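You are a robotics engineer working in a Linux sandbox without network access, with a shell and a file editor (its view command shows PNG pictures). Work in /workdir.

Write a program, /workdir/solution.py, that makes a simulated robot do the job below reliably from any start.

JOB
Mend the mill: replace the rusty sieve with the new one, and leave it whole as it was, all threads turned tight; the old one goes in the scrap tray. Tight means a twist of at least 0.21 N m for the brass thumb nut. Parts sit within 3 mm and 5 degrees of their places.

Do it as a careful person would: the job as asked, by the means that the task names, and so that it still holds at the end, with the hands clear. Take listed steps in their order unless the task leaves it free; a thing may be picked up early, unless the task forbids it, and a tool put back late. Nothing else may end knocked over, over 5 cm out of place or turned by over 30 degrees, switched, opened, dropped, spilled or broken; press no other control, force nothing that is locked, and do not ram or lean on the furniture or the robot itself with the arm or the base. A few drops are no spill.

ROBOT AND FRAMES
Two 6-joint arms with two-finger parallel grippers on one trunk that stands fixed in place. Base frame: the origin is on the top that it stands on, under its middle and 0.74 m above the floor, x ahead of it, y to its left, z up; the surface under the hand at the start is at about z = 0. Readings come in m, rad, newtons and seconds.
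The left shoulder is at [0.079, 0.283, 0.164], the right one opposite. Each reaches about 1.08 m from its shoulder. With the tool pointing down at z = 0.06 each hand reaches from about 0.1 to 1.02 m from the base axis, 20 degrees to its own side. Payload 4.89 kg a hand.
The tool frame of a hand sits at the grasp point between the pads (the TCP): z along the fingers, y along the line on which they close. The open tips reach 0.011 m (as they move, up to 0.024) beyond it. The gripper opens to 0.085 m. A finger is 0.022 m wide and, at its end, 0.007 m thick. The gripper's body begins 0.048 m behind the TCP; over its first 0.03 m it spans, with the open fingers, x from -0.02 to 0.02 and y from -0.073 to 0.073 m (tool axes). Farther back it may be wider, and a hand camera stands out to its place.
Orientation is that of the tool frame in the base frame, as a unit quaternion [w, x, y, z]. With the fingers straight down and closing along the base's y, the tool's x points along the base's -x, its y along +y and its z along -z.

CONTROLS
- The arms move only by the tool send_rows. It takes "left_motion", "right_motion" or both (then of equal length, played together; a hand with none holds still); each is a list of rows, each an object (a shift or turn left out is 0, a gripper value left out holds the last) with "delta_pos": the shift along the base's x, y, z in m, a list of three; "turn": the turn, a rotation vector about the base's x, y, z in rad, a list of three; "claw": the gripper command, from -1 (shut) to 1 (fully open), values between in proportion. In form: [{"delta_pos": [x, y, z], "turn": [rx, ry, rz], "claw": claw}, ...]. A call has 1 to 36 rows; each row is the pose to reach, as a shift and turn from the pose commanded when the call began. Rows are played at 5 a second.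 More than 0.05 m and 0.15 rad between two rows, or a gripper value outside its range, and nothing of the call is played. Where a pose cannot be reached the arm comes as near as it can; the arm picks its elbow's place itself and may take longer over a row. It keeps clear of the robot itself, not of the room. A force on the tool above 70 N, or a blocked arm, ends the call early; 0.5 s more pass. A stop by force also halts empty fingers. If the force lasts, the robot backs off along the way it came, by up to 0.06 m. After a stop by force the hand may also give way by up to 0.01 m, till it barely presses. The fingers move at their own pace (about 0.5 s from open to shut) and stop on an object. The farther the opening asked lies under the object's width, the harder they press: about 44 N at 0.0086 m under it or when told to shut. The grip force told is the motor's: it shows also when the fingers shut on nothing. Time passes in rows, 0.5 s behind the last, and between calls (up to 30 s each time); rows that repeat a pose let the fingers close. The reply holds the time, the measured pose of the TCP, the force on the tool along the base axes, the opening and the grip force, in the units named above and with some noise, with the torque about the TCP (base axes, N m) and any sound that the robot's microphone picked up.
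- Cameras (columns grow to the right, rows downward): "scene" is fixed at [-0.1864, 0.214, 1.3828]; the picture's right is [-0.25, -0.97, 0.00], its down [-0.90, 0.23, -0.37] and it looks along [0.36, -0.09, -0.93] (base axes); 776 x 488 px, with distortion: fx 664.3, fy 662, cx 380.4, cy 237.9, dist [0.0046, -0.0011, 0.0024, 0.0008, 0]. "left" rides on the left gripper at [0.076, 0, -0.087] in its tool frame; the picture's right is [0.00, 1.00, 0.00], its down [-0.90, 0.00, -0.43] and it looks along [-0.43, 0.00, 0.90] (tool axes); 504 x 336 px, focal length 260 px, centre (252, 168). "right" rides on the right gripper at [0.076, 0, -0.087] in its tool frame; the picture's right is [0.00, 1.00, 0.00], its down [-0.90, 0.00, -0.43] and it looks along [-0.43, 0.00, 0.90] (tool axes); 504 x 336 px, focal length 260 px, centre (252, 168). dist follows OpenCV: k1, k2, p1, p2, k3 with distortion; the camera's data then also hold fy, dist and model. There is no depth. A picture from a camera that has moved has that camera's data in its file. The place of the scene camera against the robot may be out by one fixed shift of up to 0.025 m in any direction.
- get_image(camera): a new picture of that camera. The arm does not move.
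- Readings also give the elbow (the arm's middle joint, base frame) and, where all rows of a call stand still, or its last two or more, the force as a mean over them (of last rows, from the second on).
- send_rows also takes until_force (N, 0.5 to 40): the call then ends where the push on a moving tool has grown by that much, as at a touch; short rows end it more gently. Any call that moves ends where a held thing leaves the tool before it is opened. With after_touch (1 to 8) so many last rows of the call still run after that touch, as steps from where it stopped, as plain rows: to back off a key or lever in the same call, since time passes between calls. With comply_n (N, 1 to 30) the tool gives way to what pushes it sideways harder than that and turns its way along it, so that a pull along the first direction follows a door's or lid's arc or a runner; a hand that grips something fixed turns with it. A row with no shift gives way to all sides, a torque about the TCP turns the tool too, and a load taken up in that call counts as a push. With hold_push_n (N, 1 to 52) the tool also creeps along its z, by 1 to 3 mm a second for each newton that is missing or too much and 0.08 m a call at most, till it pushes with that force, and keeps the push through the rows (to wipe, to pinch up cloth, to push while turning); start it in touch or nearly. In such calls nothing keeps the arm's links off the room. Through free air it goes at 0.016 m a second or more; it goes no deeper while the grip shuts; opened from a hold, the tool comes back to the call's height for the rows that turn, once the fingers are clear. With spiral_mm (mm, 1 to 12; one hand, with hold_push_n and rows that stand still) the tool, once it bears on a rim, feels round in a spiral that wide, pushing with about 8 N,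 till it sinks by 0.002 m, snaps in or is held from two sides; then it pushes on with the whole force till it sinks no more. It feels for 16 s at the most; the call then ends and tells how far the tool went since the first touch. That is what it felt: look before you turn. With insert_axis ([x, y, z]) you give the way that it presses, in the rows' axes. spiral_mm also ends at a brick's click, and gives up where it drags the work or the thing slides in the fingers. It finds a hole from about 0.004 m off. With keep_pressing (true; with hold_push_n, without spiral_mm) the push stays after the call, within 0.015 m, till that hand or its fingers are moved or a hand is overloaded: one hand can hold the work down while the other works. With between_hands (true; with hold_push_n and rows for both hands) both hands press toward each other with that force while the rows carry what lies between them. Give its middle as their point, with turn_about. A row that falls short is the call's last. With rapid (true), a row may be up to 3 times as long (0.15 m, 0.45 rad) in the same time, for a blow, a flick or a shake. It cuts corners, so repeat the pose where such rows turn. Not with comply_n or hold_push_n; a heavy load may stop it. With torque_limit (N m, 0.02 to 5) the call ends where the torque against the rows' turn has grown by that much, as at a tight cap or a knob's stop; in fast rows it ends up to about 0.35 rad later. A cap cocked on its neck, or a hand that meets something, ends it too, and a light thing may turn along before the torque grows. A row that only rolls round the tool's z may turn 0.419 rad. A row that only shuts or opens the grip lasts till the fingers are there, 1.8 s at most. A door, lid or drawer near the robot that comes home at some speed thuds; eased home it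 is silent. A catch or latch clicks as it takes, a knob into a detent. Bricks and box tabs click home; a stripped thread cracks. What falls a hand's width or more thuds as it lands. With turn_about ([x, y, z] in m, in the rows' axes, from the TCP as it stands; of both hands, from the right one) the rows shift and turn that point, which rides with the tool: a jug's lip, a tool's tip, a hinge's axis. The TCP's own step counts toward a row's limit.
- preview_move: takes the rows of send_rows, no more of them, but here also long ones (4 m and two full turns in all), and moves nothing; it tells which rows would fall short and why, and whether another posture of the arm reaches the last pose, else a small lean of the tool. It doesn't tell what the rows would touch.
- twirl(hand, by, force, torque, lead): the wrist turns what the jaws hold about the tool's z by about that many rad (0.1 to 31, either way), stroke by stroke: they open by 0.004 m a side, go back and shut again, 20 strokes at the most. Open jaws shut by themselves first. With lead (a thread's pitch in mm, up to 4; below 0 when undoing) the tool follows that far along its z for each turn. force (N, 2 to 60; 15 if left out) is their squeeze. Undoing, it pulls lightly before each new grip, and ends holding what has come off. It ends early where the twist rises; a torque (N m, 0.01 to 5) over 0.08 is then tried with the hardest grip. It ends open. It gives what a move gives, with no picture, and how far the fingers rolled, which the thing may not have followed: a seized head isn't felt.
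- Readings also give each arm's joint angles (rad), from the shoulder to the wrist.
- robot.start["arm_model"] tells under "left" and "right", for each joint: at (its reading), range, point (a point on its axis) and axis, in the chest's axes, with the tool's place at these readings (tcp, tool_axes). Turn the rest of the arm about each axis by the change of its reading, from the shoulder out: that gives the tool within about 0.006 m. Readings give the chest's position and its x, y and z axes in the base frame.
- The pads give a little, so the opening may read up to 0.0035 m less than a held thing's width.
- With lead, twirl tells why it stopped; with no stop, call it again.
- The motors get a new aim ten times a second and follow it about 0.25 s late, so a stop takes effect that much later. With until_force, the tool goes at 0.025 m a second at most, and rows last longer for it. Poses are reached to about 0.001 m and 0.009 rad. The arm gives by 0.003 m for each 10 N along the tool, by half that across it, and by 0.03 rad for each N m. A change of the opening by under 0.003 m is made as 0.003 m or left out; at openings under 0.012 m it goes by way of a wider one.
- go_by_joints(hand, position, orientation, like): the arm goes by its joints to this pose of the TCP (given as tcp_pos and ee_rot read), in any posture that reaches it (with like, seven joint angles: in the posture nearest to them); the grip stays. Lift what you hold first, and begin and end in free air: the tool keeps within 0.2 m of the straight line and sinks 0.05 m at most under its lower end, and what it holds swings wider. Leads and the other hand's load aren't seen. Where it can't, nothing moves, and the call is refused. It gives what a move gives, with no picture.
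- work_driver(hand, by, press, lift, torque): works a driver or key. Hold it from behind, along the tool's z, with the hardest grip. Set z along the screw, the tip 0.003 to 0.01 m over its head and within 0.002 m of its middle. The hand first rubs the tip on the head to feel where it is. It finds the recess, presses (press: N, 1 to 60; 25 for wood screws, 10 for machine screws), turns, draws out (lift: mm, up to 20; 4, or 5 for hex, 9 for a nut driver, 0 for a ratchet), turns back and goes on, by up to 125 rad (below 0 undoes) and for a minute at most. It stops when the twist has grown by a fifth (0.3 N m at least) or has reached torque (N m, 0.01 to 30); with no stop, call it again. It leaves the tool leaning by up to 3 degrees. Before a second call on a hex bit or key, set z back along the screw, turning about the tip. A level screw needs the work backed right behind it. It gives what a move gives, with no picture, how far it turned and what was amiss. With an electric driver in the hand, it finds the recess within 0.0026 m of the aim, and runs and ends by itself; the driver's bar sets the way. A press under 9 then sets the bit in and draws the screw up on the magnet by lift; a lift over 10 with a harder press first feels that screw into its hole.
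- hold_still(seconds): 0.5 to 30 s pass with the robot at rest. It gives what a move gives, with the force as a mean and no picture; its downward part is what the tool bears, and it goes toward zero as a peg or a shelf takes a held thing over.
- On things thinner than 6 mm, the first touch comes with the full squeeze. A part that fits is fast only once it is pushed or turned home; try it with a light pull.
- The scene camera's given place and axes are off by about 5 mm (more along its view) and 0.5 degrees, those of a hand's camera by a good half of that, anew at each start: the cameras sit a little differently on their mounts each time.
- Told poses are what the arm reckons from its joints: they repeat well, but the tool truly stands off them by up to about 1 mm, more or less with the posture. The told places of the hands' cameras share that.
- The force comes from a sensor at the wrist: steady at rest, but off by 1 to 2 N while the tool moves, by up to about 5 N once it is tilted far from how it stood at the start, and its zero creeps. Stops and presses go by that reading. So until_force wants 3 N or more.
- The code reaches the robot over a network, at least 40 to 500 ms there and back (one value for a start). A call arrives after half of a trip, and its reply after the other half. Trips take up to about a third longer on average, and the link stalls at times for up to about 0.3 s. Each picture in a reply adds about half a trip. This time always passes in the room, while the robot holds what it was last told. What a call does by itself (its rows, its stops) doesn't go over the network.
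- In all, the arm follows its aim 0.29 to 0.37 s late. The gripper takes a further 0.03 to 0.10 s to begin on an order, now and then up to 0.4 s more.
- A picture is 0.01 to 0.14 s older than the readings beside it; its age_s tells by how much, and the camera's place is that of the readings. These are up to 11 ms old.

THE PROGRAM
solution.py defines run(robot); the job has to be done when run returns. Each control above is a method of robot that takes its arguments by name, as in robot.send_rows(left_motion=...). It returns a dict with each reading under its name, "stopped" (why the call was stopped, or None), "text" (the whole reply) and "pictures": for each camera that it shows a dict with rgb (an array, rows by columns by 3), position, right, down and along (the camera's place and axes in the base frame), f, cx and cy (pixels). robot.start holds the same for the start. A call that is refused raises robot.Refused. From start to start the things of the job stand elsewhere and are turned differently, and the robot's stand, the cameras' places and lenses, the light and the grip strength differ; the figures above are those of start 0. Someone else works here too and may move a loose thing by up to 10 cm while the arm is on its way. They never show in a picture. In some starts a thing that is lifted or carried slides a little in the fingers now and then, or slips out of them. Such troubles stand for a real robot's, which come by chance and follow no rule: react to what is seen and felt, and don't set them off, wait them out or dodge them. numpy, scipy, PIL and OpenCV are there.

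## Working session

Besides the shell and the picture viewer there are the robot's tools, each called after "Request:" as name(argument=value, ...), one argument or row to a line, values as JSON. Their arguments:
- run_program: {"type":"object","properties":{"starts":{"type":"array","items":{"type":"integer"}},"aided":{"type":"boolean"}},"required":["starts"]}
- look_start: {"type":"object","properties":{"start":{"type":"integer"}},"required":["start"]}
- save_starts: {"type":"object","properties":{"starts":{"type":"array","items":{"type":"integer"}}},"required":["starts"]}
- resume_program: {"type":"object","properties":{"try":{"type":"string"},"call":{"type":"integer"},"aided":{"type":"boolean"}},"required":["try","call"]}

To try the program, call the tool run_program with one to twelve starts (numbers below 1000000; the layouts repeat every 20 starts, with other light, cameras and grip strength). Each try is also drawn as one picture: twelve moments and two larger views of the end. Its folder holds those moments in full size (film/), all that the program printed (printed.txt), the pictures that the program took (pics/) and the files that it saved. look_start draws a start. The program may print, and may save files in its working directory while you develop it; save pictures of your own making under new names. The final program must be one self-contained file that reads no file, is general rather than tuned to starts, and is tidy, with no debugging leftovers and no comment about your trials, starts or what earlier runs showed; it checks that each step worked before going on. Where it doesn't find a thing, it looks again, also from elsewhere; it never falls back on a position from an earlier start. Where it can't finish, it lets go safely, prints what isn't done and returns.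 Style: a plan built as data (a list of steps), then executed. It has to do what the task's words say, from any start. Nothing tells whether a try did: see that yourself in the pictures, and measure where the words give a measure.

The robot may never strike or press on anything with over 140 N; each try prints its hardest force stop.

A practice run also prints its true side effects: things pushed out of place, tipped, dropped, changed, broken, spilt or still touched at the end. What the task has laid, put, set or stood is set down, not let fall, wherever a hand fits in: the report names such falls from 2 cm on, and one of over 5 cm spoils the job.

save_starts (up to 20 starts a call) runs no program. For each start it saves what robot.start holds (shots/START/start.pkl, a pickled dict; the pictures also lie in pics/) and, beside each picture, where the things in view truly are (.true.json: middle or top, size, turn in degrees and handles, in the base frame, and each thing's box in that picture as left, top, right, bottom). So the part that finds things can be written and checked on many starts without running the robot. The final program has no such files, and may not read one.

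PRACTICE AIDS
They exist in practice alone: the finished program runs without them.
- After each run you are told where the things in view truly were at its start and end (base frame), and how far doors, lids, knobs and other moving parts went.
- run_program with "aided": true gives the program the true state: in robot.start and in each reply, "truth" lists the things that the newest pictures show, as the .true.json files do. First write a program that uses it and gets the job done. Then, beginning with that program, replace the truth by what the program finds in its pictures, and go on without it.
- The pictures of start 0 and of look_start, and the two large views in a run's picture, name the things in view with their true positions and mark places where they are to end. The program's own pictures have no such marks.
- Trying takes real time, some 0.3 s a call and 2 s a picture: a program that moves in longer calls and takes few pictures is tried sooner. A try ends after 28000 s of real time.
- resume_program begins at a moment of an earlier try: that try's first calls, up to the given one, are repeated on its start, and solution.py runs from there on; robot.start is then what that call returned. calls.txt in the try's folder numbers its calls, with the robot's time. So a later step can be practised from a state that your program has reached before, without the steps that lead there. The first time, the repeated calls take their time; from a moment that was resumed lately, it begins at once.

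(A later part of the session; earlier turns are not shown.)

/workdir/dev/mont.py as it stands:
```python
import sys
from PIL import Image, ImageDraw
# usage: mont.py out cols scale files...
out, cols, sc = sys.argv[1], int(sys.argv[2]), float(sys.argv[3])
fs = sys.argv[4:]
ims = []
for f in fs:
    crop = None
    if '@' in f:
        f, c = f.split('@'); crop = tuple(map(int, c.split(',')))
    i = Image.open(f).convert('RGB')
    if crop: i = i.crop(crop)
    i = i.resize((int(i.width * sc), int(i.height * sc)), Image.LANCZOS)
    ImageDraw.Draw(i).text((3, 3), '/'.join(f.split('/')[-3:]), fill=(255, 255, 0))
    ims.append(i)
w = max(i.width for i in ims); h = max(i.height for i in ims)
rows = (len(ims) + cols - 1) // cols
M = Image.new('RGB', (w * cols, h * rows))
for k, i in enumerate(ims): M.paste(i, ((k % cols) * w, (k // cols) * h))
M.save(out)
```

```bash
cd /workdir && ls runs && ls runs/013_start1 && cat runs/013_start1/log.txt | head -150
```

```text
002_start2
003_start2
004_start2
005_start2
006_start2
007_start2
008_start2
009_start2
010_start2
011_start2
012_start0
012_start2
013_start1
013_start10
013_start11
013_start12
013_start13
013_start3
013_start4
013_start5
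013_start6
013_start7
013_start8
013_start9
01_overview_r.pkl
01_overview_r.png
02_calib_r.pkl
02_calib_r.png
03_calib_r.pkl
03_calib_r.png
04_calib_r.pkl
04_calib_r.png
05_calib_r.pkl
05_calib_r.png
06_overview_l.pkl
06_overview_l.png
07_calib_l.pkl
07_calib_l.png
08_calib_l.pkl
08_calib_l.png
09_calib_l.pkl
09_calib_l.png
10_calib_l.pkl
10_calib_l.png
11_handle_l.pkl
11_handle_l.png
12_over_nut_r.pkl
12_over_nut_r.png
13_pre_nut_r.pkl
13_pre_nut_r.png
14_off_nut_r.pkl
14_off_nut_r.png
15_lift_bra_r.pkl
15_lift_bra_r.png
16_carried_bra_r.pkl
16_carried_bra_r.png
17_set_bra_r.pkl
17_set_bra_r.png
18_left_bra_r.pkl
18_left_bra_r.png
19_over_mil_r.pkl
19_over_mil_r.png
20_near_mil_r.pkl
20_near_mil_r.png
21_pre_mil_r.pkl
21_pre_mil_r.png
22_grip_mil_r.pkl
22_grip_mil_r.png
23_lift_mil_r.pkl
23_lift_mil_r.png
24_carried_mil_r.pkl
24_carried_mil_r.png
25_set_mil_r.pkl
25_set_mil_r.png
26_left_mil_r.pkl
26_left_mil_r.png
27_over_rus_r.pkl
27_over_rus_r.png
28_near_rus_r.pkl
28_near_rus_r.png
29_pre_rus_r.pkl
29_pre_rus_r.png
30_grip_rus_r.pkl
30_grip_rus_r.png
31_lift_rus_r.pkl
31_lift_rus_r.png
32_carried_rus_r.pkl
32_carried_rus_r.png
33_set_rus_r.pkl
33_set_rus_r.png
34_left_rus_r.pkl
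34_left_rus_r.png
35_post_l.pkl
35_post_l.png
36_over_new_l.pkl
36_over_new_l.png
37_near_new_l.pkl
37_near_new_l.png
38_pre_new_l.pkl
38_pre_new_l.png
39_grip_new_l.pkl
39_grip_new_l.png
40_lift_new_l.pkl
40_lift_new_l.png
41_carried_new_l.pkl
41_carried_new_l.png
42_aim_new_l.pkl
42_aim_new_l.png
43_seat_new_l.pkl
43_seat_new_l.png
44_done_new_l.pkl
44_done_new_l.png
45_over_mil_r.pkl
45_over_mil_r.png
46_near_mil_r.pkl
46_near_mil_r.png
47_pre_mil_r.pkl
47_pre_mil_r.png
48_grip_mil_r.pkl
48_grip_mil_r.png
49_lift_mil_r.pkl
49_lift_mil_r.png
50_carried_mil_r.pkl
50_carried_mil_r.png
51_aim_mil_r.pkl
51_aim_mil_r.png
52_seat_mil_r.pkl
52_seat_mil_r.png
53_done_crank_r.pkl
53_done_crank_r.png
54_handle_l.pkl
54_handle_l.png
55_over_bra_r.pkl
55_over_bra_r.png
56_near_bra_r.pkl
56_near_bra_r.png
57_pre_bra_r.pkl
57_pre_bra_r.png
58_grip_bra_r.pkl
58_grip_bra_r.png
59_lift_bra_r.pkl
59_lift_bra_r.png
60_carried_bra_r.pkl
60_carried_bra_r.png
61_aim_bra_r.pkl
61_aim_bra_r.png
62_seat_bra_r.pkl
62_seat_bra_r.png
63_done_nut_r.pkl
63_done_nut_r.png
64_end_s.pkl
64_end_s.png
calls.txt
film
film.png
log.txt
pics
printed.txt
solution.py
FLIP 0
[1.9]  err=[-0.7 -0.2 -0.2] left p=[0.4193 0.4198 0.3598] yaw=-0.1 F=[0.1, -0.4, 0.3] M=[0.07, 0.04, 0.0] w=0.0853 g=0.0 
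[4.4] look err=[ 0.  -0.1  0.1] right p=[ 3.114e-01 -1.000e-04  3.388e-01] yaw=-0.0 F=[0.9, 0.7, 1.4] M=[-0.11, -0.01, 0.04] w=0.0853 g=0.1 
[7.2]  err=[-0.1  0.1  0.2] right p=[0.2352 0.0344 0.2152] yaw=-0.0 F=[1.1, 0.0, 2.0] M=[-0.03, -0.05, 0.01] w=0.0853 g=0.1 
[12.3]  err=[-0.1  0.   0.1] right p=[0.2352 0.0343 0.2151] yaw=-110.0 F=[0.1, 0.4, 0.7] M=[-0.05, 0.02, 0.0] w=0.0853 g=0.2 
[17.7]  err=[-0.3  0.1 -0.1] right p=[0.235  0.0344 0.2149] yaw=10.0 F=[0.2, 0.2, 0.3] M=[-0.02, 0.03, 0.01] w=0.0853 g=0.1 
[23.1]  err=[-0.1 -0.4  0.1] right p=[0.2352 0.0339 0.2151] yaw=130.2 F=[0.0, 0.2, 0.2] M=[-0.03, 0.01, 0.0] w=0.0853 g=0.2 
[25.0]  err=[-0.1 -0.3 -0.1] right p=[0.2352 0.034  0.2499] yaw=130.2 F=[0.2, 0.2, 0.7] M=[-0.03, 0.05, 0.0] w=0.0853 g=0.1 
[29.8]  err=[-0.3 -0.5 -0.3] right p=[ 0.4197 -0.4205  0.3597] yaw=-0.0 F=[0.2, 0.5, 0.4] M=[-0.08, 0.04, -0.01] w=0.0853 g=0.1 
[33.1] look err=[-0.2 -0.2 -0.2] left p=[0.3112 0.0498 0.3385] yaw=-0.1 F=[-0.5, 1.0, 0.4] M=[-0.08, -0.08, 0.09] w=0.0853 g=0.1 
[35.9]  err=[-0.1  0.4 -0.1] left p=[0.2352 0.0347 0.2149] yaw=0.2 F=[-0.4, 0.8, 0.8] M=[-0.04, -0.09, 0.1] w=0.0853 g=0.0 
[41.0]  err=[ 0.  -0.1  0.2] left p=[0.2353 0.0342 0.2152] yaw=110.1 F=[-0.2, -0.3, 0.0] M=[0.05, -0.01, 0.0] w=0.0853 g=0.0 
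[46.4]  err=[-0.4  0.  -0.3] left p=[0.2349 0.0343 0.2147] yaw=-9.9 F=[-0.2, 0.1, 0.1] M=[0.0, 0.0, 0.0] w=0.0853 g=0.1 
[51.8]  err=[ 0.   0.  -0.7] left p=[0.2353 0.0343 0.2143] yaw=-129.9 F=[-0.2, -0.1, 0.1] M=[0.02, 0.0, 0.0] w=0.0853 g=0.0 
[54.5]  err=[0.  0.3 0. ] left p=[0.3541 0.1834 0.257 ] yaw=-134.9 F=[-0.5, 0.0, 0.3] M=[0.06, -0.07, 0.04] w=0.0513 g=0.2 
[56.5]  err=[ 0.1 -0.2 -0.4] left p=[0.3687 0.1674 0.163 ] yaw=-134.9 F=[-0.5, 0.1, 0.2] M=[0.03, -0.06, 0.05] w=0.0513 g=0.0 
[60.3]  err=[-0.1 -0.1 -0.4] left p=[0.3559 0.1549 0.1141] yaw=-135.0 F=[-0.5, 0.0, 0.7] M=[0.08, -0.08, 0.04] w=0.0513 g=0.0 
[62.2] grip err=[ 0.2  0.1 -0.2] left p=[0.3562 0.1551 0.1143] yaw=-135.0 F=[-0.1, -0.7, 0.6] M=[0.32, -0.05, -0.05] w=0.0251 g=32.5 
[66.3]  err=[-0.8  0.   0.1] right p=[0.2345 0.0343 0.2201] yaw=-100.0 F=[-0.1, 0.5, 0.9] M=[-0.06, -0.02, 0.0] w=0.0473 g=0.0 
[68.8]  err=[ 0.1 -0.2  0. ] right p=[0.2351 0.0338 0.166 ] yaw=-99.9 F=[0.3, 0.6, 1.0] M=[-0.08, 0.03, 0.01] w=0.0473 g=0.1 
[70.8]   . q6=2.602 right p=[0.2351 0.0338 0.1661] yaw=-96.2 F=[-0.2, 0.1, 1.5] M=[-0.02, -0.02, 0.01] w=0.0473 g=0.0 
[72.3]   . err=[ 0.  -0.3  0.3] right p=[0.235  0.0337 0.1663] yaw=-96.2 F=[-0.5, 0.8, 0.8] M=[-0.01, -0.31, -0.07] w=0.0316 g=41.1 
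[74.4] roll q6=1.998 right p=[0.2353 0.0338 0.1664] yaw=-61.6 F=[-0.1, 0.6, 0.9] M=[0.01, -0.05, -0.01] w=0.0316 g=40.7 
[77.9] roll q6=-2.599 right p=[0.2349 0.0338 0.1673] yaw=-158.3 F=[0.1, -0.3, 1.8] M=[-0.06, 0.01, -0.03] w=0.0316 g=40.8 
[79.5]   . err=[-0.1 -0.2  0.3] right p=[0.2349 0.0338 0.1673] yaw=-158.2 F=[0.0, 0.5, 0.7] M=[-0.05, 0.0, 0.01] w=0.0429 g=0.0 
[83.2]   . q6=2.602 right p=[0.2349 0.0337 0.167 ] yaw=-96.2 F=[0.3, 0.7, 0.1] M=[-0.11, 0.05, 0.0] w=0.0429 g=0.1 
[85.4]   . err=[ 0.1 -0.5  0.2] right p=[0.2351 0.0335 0.1672] yaw=-96.2 F=[0.7, 0.5, 0.8] M=[-0.03, 0.05, -0.02] w=0.0321 g=41.6 
[89.2] roll q6=-2.602 right p=[0.2348 0.0339 0.1682] yaw=-158.0 F=[-0.4, -0.2, 1.9] M=[-0.1, -0.03, -0.02] w=0.0321 g=41.2 
[90.7]   . err=[-0.2 -0.1  0.2] right p=[0.2348 0.0339 0.1682] yaw=-158.0 F=[-0.1, 0.6, 0.8] M=[-0.08, -0.02, 0.0] w=0.0416 g=0.1 
[94.5]   . q6=2.609 right p=[0.2348 0.0337 0.1679] yaw=-96.5 F=[-0.4, 0.1, 1.1] M=[-0.02, -0.04, 0.01] w=0.0416 g=0.0 
[96.7]   . err=[ 0.  -0.3 -0. ] right p=[0.235  0.0337 0.168 ] yaw=-96.5 F=[-0.4, 0.3, 1.6] M=[-0.09, -0.02, 0.01] w=0.0321 g=40.8 
[100.4] roll q6=-2.592 right p=[0.2349 0.0336 0.169 ] yaw=-158.4 F=[-0.4, -0.5, 0.6] M=[-0.01, -0.03, -0.03] w=0.0321 g=40.7 
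[102.0]   . err=[-0.1 -0.3 -0.2] right p=[0.2349 0.0337 0.1689] yaw=-158.4 F=[-0.2, 0.1, 0.2] M=[-0.02, -0.04, -0.01] w=0.0416 g=0.0 
[105.7]   . q6=2.597 right p=[0.2354 0.0339 0.1691] yaw=-95.9 F=[-0.2, -0.1, 0.8] M=[0.0, -0.03, -0.01] w=0.0416 g=0.0 
[107.8]   . err=[ 0.2 -0.1  0.2] right p=[0.2352 0.0339 0.1693] yaw=-95.8 F=[0.0, 0.3, 0.7] M=[0.01, 0.0, -0.01] w=0.0321 g=40.8 
[111.5] roll q6=-2.604 right p=[0.2354 0.0341 0.1702] yaw=-157.9 F=[-0.5, 0.0, 1.4] M=[-0.07, -0.04, -0.03] w=0.0321 g=40.6 
[113.0]   . err=[0.4 0.1 0.1] right p=[0.2354 0.0341 0.1702] yaw=-157.9 F=[-0.4, 0.6, 0.9] M=[-0.08, -0.06, 0.0] w=0.0416 g=0.1 
[116.7]   . q6=2.606 right p=[0.2353 0.0337 0.1697] yaw=-96.3 F=[-0.3, 0.5, 1.0] M=[-0.07, -0.05, 0.0] w=0.0421 g=0.0 
[118.9]   . err=[ 0.3 -0.3 -0.3] right p=[0.2353 0.0337 0.1698] yaw=-96.3 F=[-0.2, 0.7, 0.8] M=[-0.09, -0.05, 0.0] w=0.0321 g=41.0 
[122.5] roll q6=-2.592 right p=[0.2348 0.0339 0.1707] yaw=-158.5 F=[-0.6, 0.5, 0.7] M=[-0.16, -0.06, -0.03] w=0.0321 g=41.2 
[124.0]   . err=[-0.1 -0.1 -0.4] right p=[0.2349 0.0339 0.1707] yaw=-158.5 F=[-0.4, 1.0, 0.8] M=[-0.14, -0.04, -0.01] w=0.0416 g=0.0 
[127.8]   . q6=2.595 right p=[0.2349 0.0339 0.171 ] yaw=-95.8 F=[-0.8, 0.8, 1.1] M=[-0.11, -0.11, -0.02] w=0.0421 g=0.1 
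[130.0]   . err=[ 0.2 -0.3  0.1] right p=[0.2352 0.0337 0.1712] yaw=-95.8 F=[0.4, 0.6, 0.9] M=[-0.01, -0.01, 0.01] w=0.0321 g=41.1 
[133.7] roll q6=-2.601 right p=[0.2353 0.0338 0.1725] yaw=-158.2 F=[-0.7, 0.4, 1.0] M=[-0.13, -0.08, -0.05] w=0.0321 g=41.4 
[135.2]   . err=[ 0.4 -0.2  0.3] right p=[0.2354 0.0338 0.1725] yaw=-158.1 F=[-0.2, 0.6, 0.8] M=[-0.1, -0.03, -0.01] w=0.0416 g=0.0 
[138.9]   . q6=2.597 right p=[0.2352 0.0337 0.1717] yaw=-95.9 F=[-0.1, 0.4, 1.5] M=[-0.05, -0.01, 0.01] w=0.0416 g=0.1 
[140.4]   . err=[ 0.2 -0.3 -0.2] right p=[0.2352 0.0337 0.172 ] yaw=-95.9 F=[-0.3, 0.9, 1.5] M=[-0.03, -0.07, 0.01] w=0.0316 g=41.5 
[144.1] roll q6=-2.597 right p=[0.2351 0.0338 0.1731] yaw=-158.3 F=[-0.1, -0.2, 1.6] M=[-0.06, 0.04, -0.03] w=0.0316 g=40.8 
[145.7] PULL err=[ 0.1 -0.2 -5.1] right p=[0.2351 0.0338 0.1731] yaw=-158.3 F=[-0.1, -0.2, 0.8] M=[-0.07, 0.03, -0.01] w=0.0316 g=40.5 stopped in row 3 (right hand): the force on the tool changed by as much as was asked; the 
[147.0]   . err=[ 0.1 -0.2 -0.1] right p=[0.2351 0.0338 0.1731] yaw=-158.2 F=[0.3, 0.8, 0.7] M=[-0.08, 0.01, -0.01] w=0.0316 g=41.6 
[148.6]   . err=[ 0.1 -0.2 -0.1] right p=[0.2351 0.0338 0.1731] yaw=-158.2 F=[0.2, 0.5, 0.7] M=[-0.06, 0.02, 0.0] w=0.0424 g=0.1 
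[152.3]   . q6=2.595 right p=[0.235  0.0338 0.1735] yaw=-96.0 F=[0.0, 0.2, 1.1] M=[-0.02, 0.01, -0.01] w=0.0424 g=0.0 
[154.4]   . err=[ 0.4 -0.2  0.1] right p=[0.2354 0.0338 0.1733] yaw=-95.9 F=[0.4, 0.8, 0.8] M=[-0.09, 0.01, 0.0] w=0.0316 g=41.4 
[158.1] roll q6=-2.602 right p=[0.2352 0.0337 0.1736] yaw=-158.0 F=[-0.6, -0.4, 1.1] M=[0.04, -0.07, 0.01] w=0.0316 g=41.6 
[160.4] PULL err=[ 0.3 -0.3 -0.1] right p=[0.2353 0.0337 0.1791] yaw=-158.0 F=[-0.5, 1.2, 0.1] M=[-0.15, -0.07, -0.01] w=0.0316 g=41.3 
   TRUE off_nut mill crank [0.236, 0.017, 0.114] -89.0 1
   TRUE off_nut brass thumb nut [0.235, 0.034, 0.159] 133.0 0
[162.6] grip err=[-0.  -0.  -0.4] left p=[0.356  0.155  0.1141] yaw=-135.0 F=[-0.3, 0.1, 0.7] M=[0.06, -0.04, 0.04] w=0.0505 g=0.0 
[164.1]  err=[-0.1  0.4 -0.2] left p=[0.3753 0.1748 0.1895] yaw=-134.8 F=[-0.4, -0.1, 0.2] M=[0.04, -0.04, 0.02] w=0.0505 g=0.0 
[165.6]  err=[-0.1  0.2 -0.2] left p=[0.3753 0.1746 0.2498] yaw=-135.0 F=[-0.4, 0.2, 0.2] M=[0.01, -0.04, 0.05] w=0.0505 g=0.1 
[170.5]  err=[ 0.  -0.1  0.1] left p=[0.42   0.4199 0.3601] yaw=0.0 F=[0.3, -0.2, 0.1] M=[0.04, 0.05, 0.0] w=0.0505 g=0.1 
[172.4]  err=[ 0.  -0.5 -0.1] right p=[0.235  0.0335 0.1939] yaw=-158.0 F=[0.0, 0.6, -0.3] M=[-0.08, 0.0, 0.0] w=0.0316 g=41.3 
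   TRUE lift_bra brass thumb nut [0.235, 0.034, 0.174] 133.0 0
[177.4]  err=[ 0.2 -0.5 -0.4] right p=[0.2352 0.0335 0.1936] yaw=90.3 F=[0.0, 0.2, 0.2] M=[-0.03, 0.0, 0.01] w=0.0316 g=40.3 
[180.1]  err=[ 0.2  0.1 -0.5] right p=[ 0.3855 -0.0756  0.1935] yaw=90.4 F=[-0.2, 0.7, 0.4] M=[-0.11, -0.02, 0.0] w=0.0316 g=40.7 
   TRUE carried_bra brass thumb nut [0.385, -0.076, 0.174] 21.0 0
[182.9]  err=[ 0.1 -0.6 -0.6] right p=[ 0.3854 -0.0763  0.0514] yaw=90.3 F=[-0.7, 0.7, 0.0] M=[-0.08, -0.1, 0.01] w=0.0316 g=40.9 
[185.5] SET err=[ 0.1 -0.6  6.4] right p=[ 0.3854 -0.0763  0.0404] yaw=90.3 F=[0.5, -0.6, 1.2] M=[0.09, 0.08, 0.01] w=0.0316 g=41.0 stopped in row 8 (right hand): the force on the tool changed by as much as was asked; the 
   TRUE set_bra brass thumb nut [0.385, -0.076, 0.021] 21.0 0
[187.7] grip err=[0. 0. 0.] right p=[ 0.3854 -0.0763  0.0404] yaw=90.3 F=[0.5, -0.6, 0.8] M=[0.08, 0.08, 0.01] w=0.0483 g=0.0 
[190.0]  err=[0.2 0.  0.1] right p=[ 0.3856 -0.0763  0.2201] yaw=90.3 F=[0.0, 0.6, 0.4] M=[-0.09, 0.0, -0.02] w=0.0483 g=0.0 
[197.0]  err=[-0.2  0.5 -0.1] right p=[0.2355 0.0345 0.2199] yaw=-88.9 F=[0.5, 0.3, 0.8] M=[-0.03, 0.07, 0.01] w=0.0383 g=0.1 
[199.3]  err=[-0.   0.8  0.1] right p=[0.2357 0.0348 0.1831] yaw=-88.7 F=[0.0, 0.0, 1.8] M=[0.01, 0.0, 0.02] w=0.0383 g=0.0 
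[203.1]  err=[0.2 0.3 0. ] right p=[0.2359 0.0343 0.138 ] yaw=-88.7 F=[0.1, -0.1, 1.3] M=[0.02, 0.02, 0.01] w=0.0383 g=0.0 
[205.4] grip err=[-0.2  0.3  0.1] right p=[0.2355 0.0343 0.1381] yaw=-89.2 F=[0.5, -0.1, 0.5] M=[0.01, 0.09, 0.01] w=0.02 g=36.8 
[212.1]  err=[-0.3  0.  -0.5] right p=[0.2354 0.034  0.2495] yaw=-89.2 F=[0.0, -0.1, -0.6] M=[0.04, 0.01, -0.02] w=0.02 g=36.9 
   TRUE lift_mil mill crank [0.236, 0.016, 0.226] -90.0 1
[216.0]  err=[ 0.   0.5 -0.5] right p=[ 0.3753 -0.2152  0.2495] yaw=-89.2 F=[-0.6, 0.4, -0.7] M=[-0.02, -0.07, 0.01] w=0.02 g=37.2 
   TRUE carried_mil mill crank [0.375, -0.232, 0.225] -90.0 1
[218.8]  err=[0.2 1.  0.1] right p=[ 0.3755 -0.2147  0.1081] yaw=-89.2 F=[-0.3, 0.4, 0.3] M=[-0.02, -0.03, 0.03] w=0.02 g=37.0 
[221.5] SET err=[-0.1  0.8  6. ] right p=[ 0.3752 -0.2149  0.096 ] yaw=-89.2 F=[-0.5, 0.0, 0.2] M=[-0.02, -0.08, 0.03] w=0.02 g=37.0 stopped in row 9 (right hand): the force on the tool changed by as much as was asked; the 
   TRUE set_mil mill crank [0.375, -0.232, 0.072] -90.0 0
[223.6] grip err=[ 0.2 -0.7 -0.2] right p=[ 0.3754 -0.2156  0.0958] yaw=-89.2 F=[-0.6, 0.2, 0.6] M=[-0.04, -0.08, 0.02] w=0.0383 g=0.0 
[225.8]  err=[ 0.5 -0.6  0.5] right p=[ 0.3757 -0.2155  0.2205] yaw=-89.2 F=[0.2, 0.0, 0.5] M=[0.01, 0.02, -0.01] w=0.0383 g=0.0 
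[229.7]  err=[ 0.1 -0.1 -0.2] right p=[0.2422 0.031  0.2198] yaw=-22.4 F=[-0.1, 0.2, 1.9] M=[-0.09, -0.18, 0.0] w=0.0383 g=0.0 
[232.0]  err=[0.5 0.  0.4] right p=[0.2426 0.0311 0.1754] yaw=-22.6 F=[0.9, -0.1, 2.1] M=[-0.07, -0.05, 0.02] w=0.0383 g=0.1 
[237.8]  err=[-0.1 -0.1  0.2] right p=[0.242  0.031  0.0782] yaw=-22.6 F=[0.0, 0.5, 2.1] M=[-0.13, -0.15, 0.03] w=0.0383 g=0.0 
[240.2] grip err=[-0.1 -0.2  0.3] right p=[0.242  0.0309 0.0783] yaw=-22.6 F=[-0.8, 0.0, 3.3] M=[-0.04, -0.15, 0.05] w=0.0184 g=32.1 
[246.9]  err=[-0.  -0.2  0.4] right p=[0.2421 0.0309 0.1964] yaw=-22.6 F=[0.7, 0.4, 1.0] M=[-0.12, -0.06, 0.02] w=0.0184 g=31.3 
   TRUE lift_rus rusty sieve [0.235, 0.034, 0.178] -90.0 0
[250.6]  err=[-0.4 -0.2 -0.2] right p=[ 0.2166 -0.1943  0.1958] yaw=-22.6 F=[0.5, 1.3, 0.8] M=[-0.23, -0.08, 0.09] w=0.0184 g=32.0 
   TRUE carried_rus rusty sieve [0.21, -0.192, 0.178] -90.0 0
[253.3]  err=[-0.5 -0.3  0.6] right p=[ 0.2165 -0.1944  0.0586] yaw=-22.5 F=[0.1, 0.6, 0.8] M=[-0.15, -0.13, 0.07] w=0.0184 g=31.7 
[255.9] SET err=[-0.1 -0.5  6.5] right p=[ 0.2169 -0.1946  0.0465] yaw=-22.6 F=[0.3, 0.4, 3.2] M=[-0.13, -0.09, 0.04] w=0.0184 g=32.1 stopped in row 8 (right hand): the force on the tool changed by as much as was asked; the 
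   TRUE set_rus rusty sieve [0.21, -0.192, 0.028] -90.0 0
[258.1] grip err=[-0.1  0.   0. ] right p=[ 0.2168 -0.1946  0.0465] yaw=-22.6 F=[-0.1, 0.4, 2.4] M=[-0.13, -0.2, 0.03] w=0.0381 g=0.0 
[260.4]  err=[ 0.  -0.2 -0.2] right p=[ 0.2169 -0.1948  0.2198] yaw=-22.6 F=[0.3, 1.0, 2.2] M=[-0.2, -0.12, 0.06] w=0.0381 g=0.1 
[262.4]  err=[ 0.2 -0.3 -0.6] right p=[ 0.2171 -0.1949  0.2494] yaw=-22.6 F=[0.6, 0.4, 1.0] M=[-0.1, -0.01, 0.02] w=0.0381 g=0.1 
[265.3]  err=[ 0.3 -0.1 -0.1] right p=[ 0.4203 -0.4201  0.3599] yaw=0.2 F=[0.4, 0.0, 0.8] M=[-0.01, 0.06, 0.0] w=0.0381 g=0.1 
[269.0]  err=[-0.9  0.3  0.4] left p=[0.2421 0.0346 0.1904] yaw=-0.1 F=[-0.5, 1.1, 0.4] M=[-0.09, -0.09, 0.11] w=0.0383 g=0.0 
[270.9]  err=[-0.4  0.1  0. ] left p=[0.2426 0.0344 0.22  ] yaw=-0.2 F=[-0.5, 0.8, 0.4] M=[-0.05, -0.08, 0.08] w=0.0383 g=0.0 
[273.3]  err=[-0.5  0.2 -0.1] left p=[0.1966 0.2213 0.2199] yaw=-23.0 F=[-0.5, 1.0, 0.6] M=[-0.09, -0.14, 0.09] w=0.0383 g=0.0 
[276.2]  err=[0.1 0.2 0.3] left p=[0.1972 0.2213 0.0873] yaw=-23.0 F=[-0.4, 0.9, 0.7] M=[-0.1, -0.1, 0.1] w=0.0383 g=0.0 
[280.0]  err=[-0.3  0.2  0.2] left p=[0.1968 0.2213 0.0422] yaw=-23.0 F=[-0.5, 1.1, 0.7] M=[-0.12, -0.1, 0.09] w=0.0383 g=0.0 
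[282.6] grip err=[-0.3  0.3  0.4] left p=[0.1968 0.2214 0.0424] yaw=-23.0 F=[-0.9, 1.0, 0.4] M=[-0.12, -0.15, 0.08] w=0.0184 g=35.5 
[290.7]  err=[-0.3  0.4  0.2] left p=[0.1968 0.2215 0.1962] yaw=-23.0 F=[-0.6, 1.0, -0.7] M=[-0.09, -0.08, 0.09] w=0.0184 g=36.0 
   TRUE lift_new new sieve [0.19, 0.224, 0.178] -90.0 0
[294.2]  err=[-0.3 -0.   0.2] left p=[0.2418 0.0317 0.1962] yaw=-23.0 F=[-0.3, 1.0, -0.4] M=[-0.09, -0.05, 0.09] w=0.0184 g=35.7 
   TRUE carried_new new sieve [0.235, 0.035, 0.178] -90.0 0
[296.4]  err=[-0.4 -0.   0.1] left p=[0.2417 0.0317 0.1921] yaw=-23.0 F=[-0.3, 1.2, 0.0] M=[-0.15, -0.09, 0.1] w=0.0184 g=36.2 
[297.9] trim err=[ 0.3  0.4 -0.1] left p=[0.2424 0.0321 0.1919] yaw=-23.0 F=[-0.3, 1.0, -0.2] M=[-0.1, -0.08, 0.09] w=0.0184 g=35.9 
[299.4] trim err=[ 0.3  0.3 -0.1] left p=[0.2424 0.032  0.1919] yaw=-23.0 F=[-0.3, 1.1, -0.2] M=[-0.13, -0.08, 0.1] w=0.0184 g=36.1 
   TRUE aim_new new sieve [0.236, 0.035, 0.174] -90.0 0
[307.3] SEAT 0.078 err=[ 0.  -0.4  4.3] left p=[0.2421 0.0313 0.0783] yaw=-22.9 F=[-0.3, 0.3, 1.6] M=[-0.03, -0.07, 0.05] w=0.0184 g=35.7 stopped in row 30 (left hand): the force on the tool changed by as much as was asked; the 
   TRUE seat_new new sieve [0.236, 0.034, 0.06] -90.0 0
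[309.5] grip err=[-0.1  0.  -0.1] left p=[0.242  0.0313 0.0782] yaw=-22.9 F=[-0.3, 0.8, 1.0] M=[-0.09, -0.11, 0.08] w=0.0381 g=0.1 
[312.4]  err=[0.  0.3 0.2] left p=[0.2421 0.0316 0.2202] yaw=-23.0 F=[-0.4, 0.8, 0.6] M=[-0.07, -0.09, 0.05] w=0.0381 g=0.0 
[314.3]  err=[0.1 0.3 0. ] left p=[0.2422 0.0316 0.25  ] yaw=-23.0 F=[-0.8, 0.9, 0.3] M=[-0.08, -0.11, 0.06] w=0.0381 g=0.1 
[317.9]  err=[ 0.1  0.4 -0.2] left p=[0.4201 0.4204 0.3598] yaw=0.1 F=[0.5, -0.6, 0.1] M=[0.07, 0.07, 0.02] w=0.0381 g=0.1 
[321.9]  err=[ 0.6  0.3 -0.6] right p=[ 0.3756 -0.2147  0.2194] yaw=-89.6 F=[-0.2, 0.5, 0.5] M=[-0.07, -0.03, 0.01] w=0.0381 g=0.1 
[324.3]  err=[ 0.3  0.3 -0. ] right p=[ 0.3753 -0.2147  0.141 ] yaw=-89.6 F=[0.3, 0.6, 0.8] M=[-0.08, 0.07, 0.03] w=0.0381 g=0.0 
[328.0]  err=[ 0.  -0.2 -0.4] right p=[ 0.375  -0.2152  0.0956] yaw=-89.6 F=[-0.8, -0.1, 0.7] M=[0.01, -0.1, 0.01] w=0.0381 g=0.1 
[330.4] grip err=[ 0.  -0.1 -0.1] right p=[ 0.375  -0.2151  0.0959] yaw=-89.6 F=[-1.2, -0.1, 0.8] M=[0.03, -0.13, 0.01] w=0.02 g=39.3 
[338.6]  err=[-0.2  0.2  0.1] right p=[ 0.3748 -0.2148  0.2501] yaw=-89.6 F=[0.1, 0.1, -1.0] M=[0.02, 0.02, 0.0] w=0.02 g=39.6 
   TRUE lift_mil mill crank [0.375, -0.232, 0.226] -90.0 0
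[342.6]  err=[ 0.3  0.2 -0.6] right p=[0.2356 0.0344 0.2494] yaw=-89.6 F=[-0.4, -0.2, -0.2] M=[0.07, -0.05, 0.01] w=0.02 g=39.7 
   TRUE carried_mil mill crank [0.236, 0.017, 0.226] -90.0 0
[344.7]  err=[0.7 0.2 0.2] right p=[0.236  0.0344 0.2482] yaw=-89.6 F=[-0.1, -0.6, -0.2] M=[0.13, -0.01, 0.02] w=0.02 g=39.5 
[346.2] trim err=[-0.6 -0.3 -0.4] right p=[0.2347 0.0339 0.2476] yaw=-89.6 F=[-0.2, -0.3, -0.6] M=[0.09, -0.03, 0.01] w=0.02 g=39.2 
[347.8] trim err=[ 0.2  0.2 -0.3] right p=[0.2355 0.0344 0.2477] yaw=-89.6 F=[0.1, -0.1, -0.7] M=[0.04, 0.02, 0.01] w=0.02 g=39.3 
   TRUE aim_mil mill crank [0.235, 0.017, 0.224] -90.0 0
[355.4] SEAT 0.138 err=[0.6 0.3 3.7] right p=[0.2359 0.0345 0.1377] yaw=-89.6 F=[-0.3, 0.2, 1.4] M=[-0.01, -0.03, 0.03] w=0.02 g=38.8 stopped in row 29 (right hand): the force on the tool changed by as much as was asked; the
   TRUE seat_mil mill crank [0.236, 0.017, 0.114] -90.0 0
[357.6] grip err=[0. 0. 0.] right p=[0.2359 0.0345 0.1377] yaw=-89.6 F=[-0.3, 0.1, 0.6] M=[-0.02, -0.02, 0.02] w=0.0381 g=0.2 
[359.5]  err=[-0.3 -0.4 -0.3] right p=[0.2356 0.0341 0.2197] yaw=-89.6 F=[0.0, -0.2, -0.1] M=[0.02, 0.01, -0.01] w=0.0383 g=0.1 
   TRUE done_crank mill crank [0.236, 0.016, 0.114] -90.0 1
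[365.1]  err=[0.2 0.4 0. ] left p=[0.3543 0.1835 0.257 ] yaw=-134.9 F=[0.1, 0.1, 0.5] M=[0.04, 0.03, 0.03] w=0.0508 g=0.0 
[366.9]  err=[ 0.2  0.7 -0.2] left p=[0.3688 0.1683 0.1632] yaw=-135.0 F=[-0.3, -0.1, 0.8] M=[0.08, -0.07, 0.03] w=0.0508 g=0.1 
[370.8]  err=[-0.2  0.3 -0.2] left p=[0.3558 0.1553 0.1143] yaw=-135.0 F=[-0.1, -0.2, 0.5] M=[0.09, -0.02, 0.02] w=0.0508 g=0.1 
[372.5] grip err=[-0.   0.4 -0.1] left p=[0.356  0.1554 0.1144] yaw=-135.0 F=[0.0, 0.0, 0.9] M=[0.31, 0.05, 0.0] w=0.0251 g=32.7 
[376.4]  err=[-0.2  0.  -0.3] right p=[ 0.3848 -0.076   0.2197] yaw=-0.1 F=[-0.4, 0.4, 0.9] M=[-0.07, -0.04, 0.0] w=0.0491 g=0.0 
[379.2]  err=[-0.7 -0.4 -0.2] right p=[ 0.3843 -0.0764  0.0853] yaw=-0.1 F=[-0.2, 0.3, 1.4] M=[-0.04, -0.03, 0.03] w=0.0491 g=0.0 
[382.9]  err=[-0.4 -0.4  0.1] right p=[ 0.3846 -0.0764  0.0406] yaw=-0.1 F=[0.3, -0.5, 0.6] M=[0.07, 0.06, 0.03] w=0.0491 g=0.1 
[386.0] grip err=[-0.5 -0.4  0.2] right p=[ 0.3845 -0.0764  0.0407] yaw=-0.1 F=[0.0, -0.4, 1.4] M=[0.06, 0.06, 0.03] w=0.0316 g=41.1 
[394.1]  err=[-0.3 -0.6 -0.2] right p=[ 0.3847 -0.0766  0.1938] yaw=-0.1 F=[-0.2, -0.4, -0.4] M=[0.06, -0.01, -0.01] w=0.0316 g=41.4 
   TRUE lift_bra brass thumb nut [0.385, -0.077, 0.174] 20.0 0
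[397.5]  err=[-1.1 -0.3 -0.3] right p=[0.2337 0.0346 0.1937] yaw=-0.1 F=[0.3, -0.4, 0.5] M=[0.07, 0.06, 0.01] w=0.0316 g=40.9 
   TRUE carried_bra brass thumb nut [0.235, 0.034, 0.174] 20.0 0
[399.7]  err=[-0.8 -0.5  0.4] right p=[0.234  0.0344 0.1904] yaw=-0.1 F=[0.1, 0.3, -0.3] M=[-0.03, 0.01, 0.01] w=0.0316 g=41.2 
[401.2] trim err=[ 0.2 -0.4  0.2] right p=[0.235  0.0345 0.1902] yaw=-0.1 F=[-0.1, 0.2, -0.3] M=[-0.01, -0.02, 0.0] w=0.0316 g=41.3 
```

```bash
cd /workdir && R=runs/013_start1 && python3 dev/mont.py v/m1.png 3 1 $R/01_*.png $R/02_*.png $R/03_*.png $R/12_*.png $R/13_*.png $R/15_*.png $R/19_*.png $R/20_*.png $R/23_*.png $R/27_*.png $R/28_*.png $R/31_*.png && python3 dev/mont.py v/m2.png 3 1 $R/35_*.png $R/36_*.png $R/37_*.png $R/40_*.png $R/42_*.png $R/44_*.png $R/45_*.png $R/51_*.png $R/53_*.png $R/55_*.png $R/56_*.png $R/61_*.png
```

```text
(no output)
```

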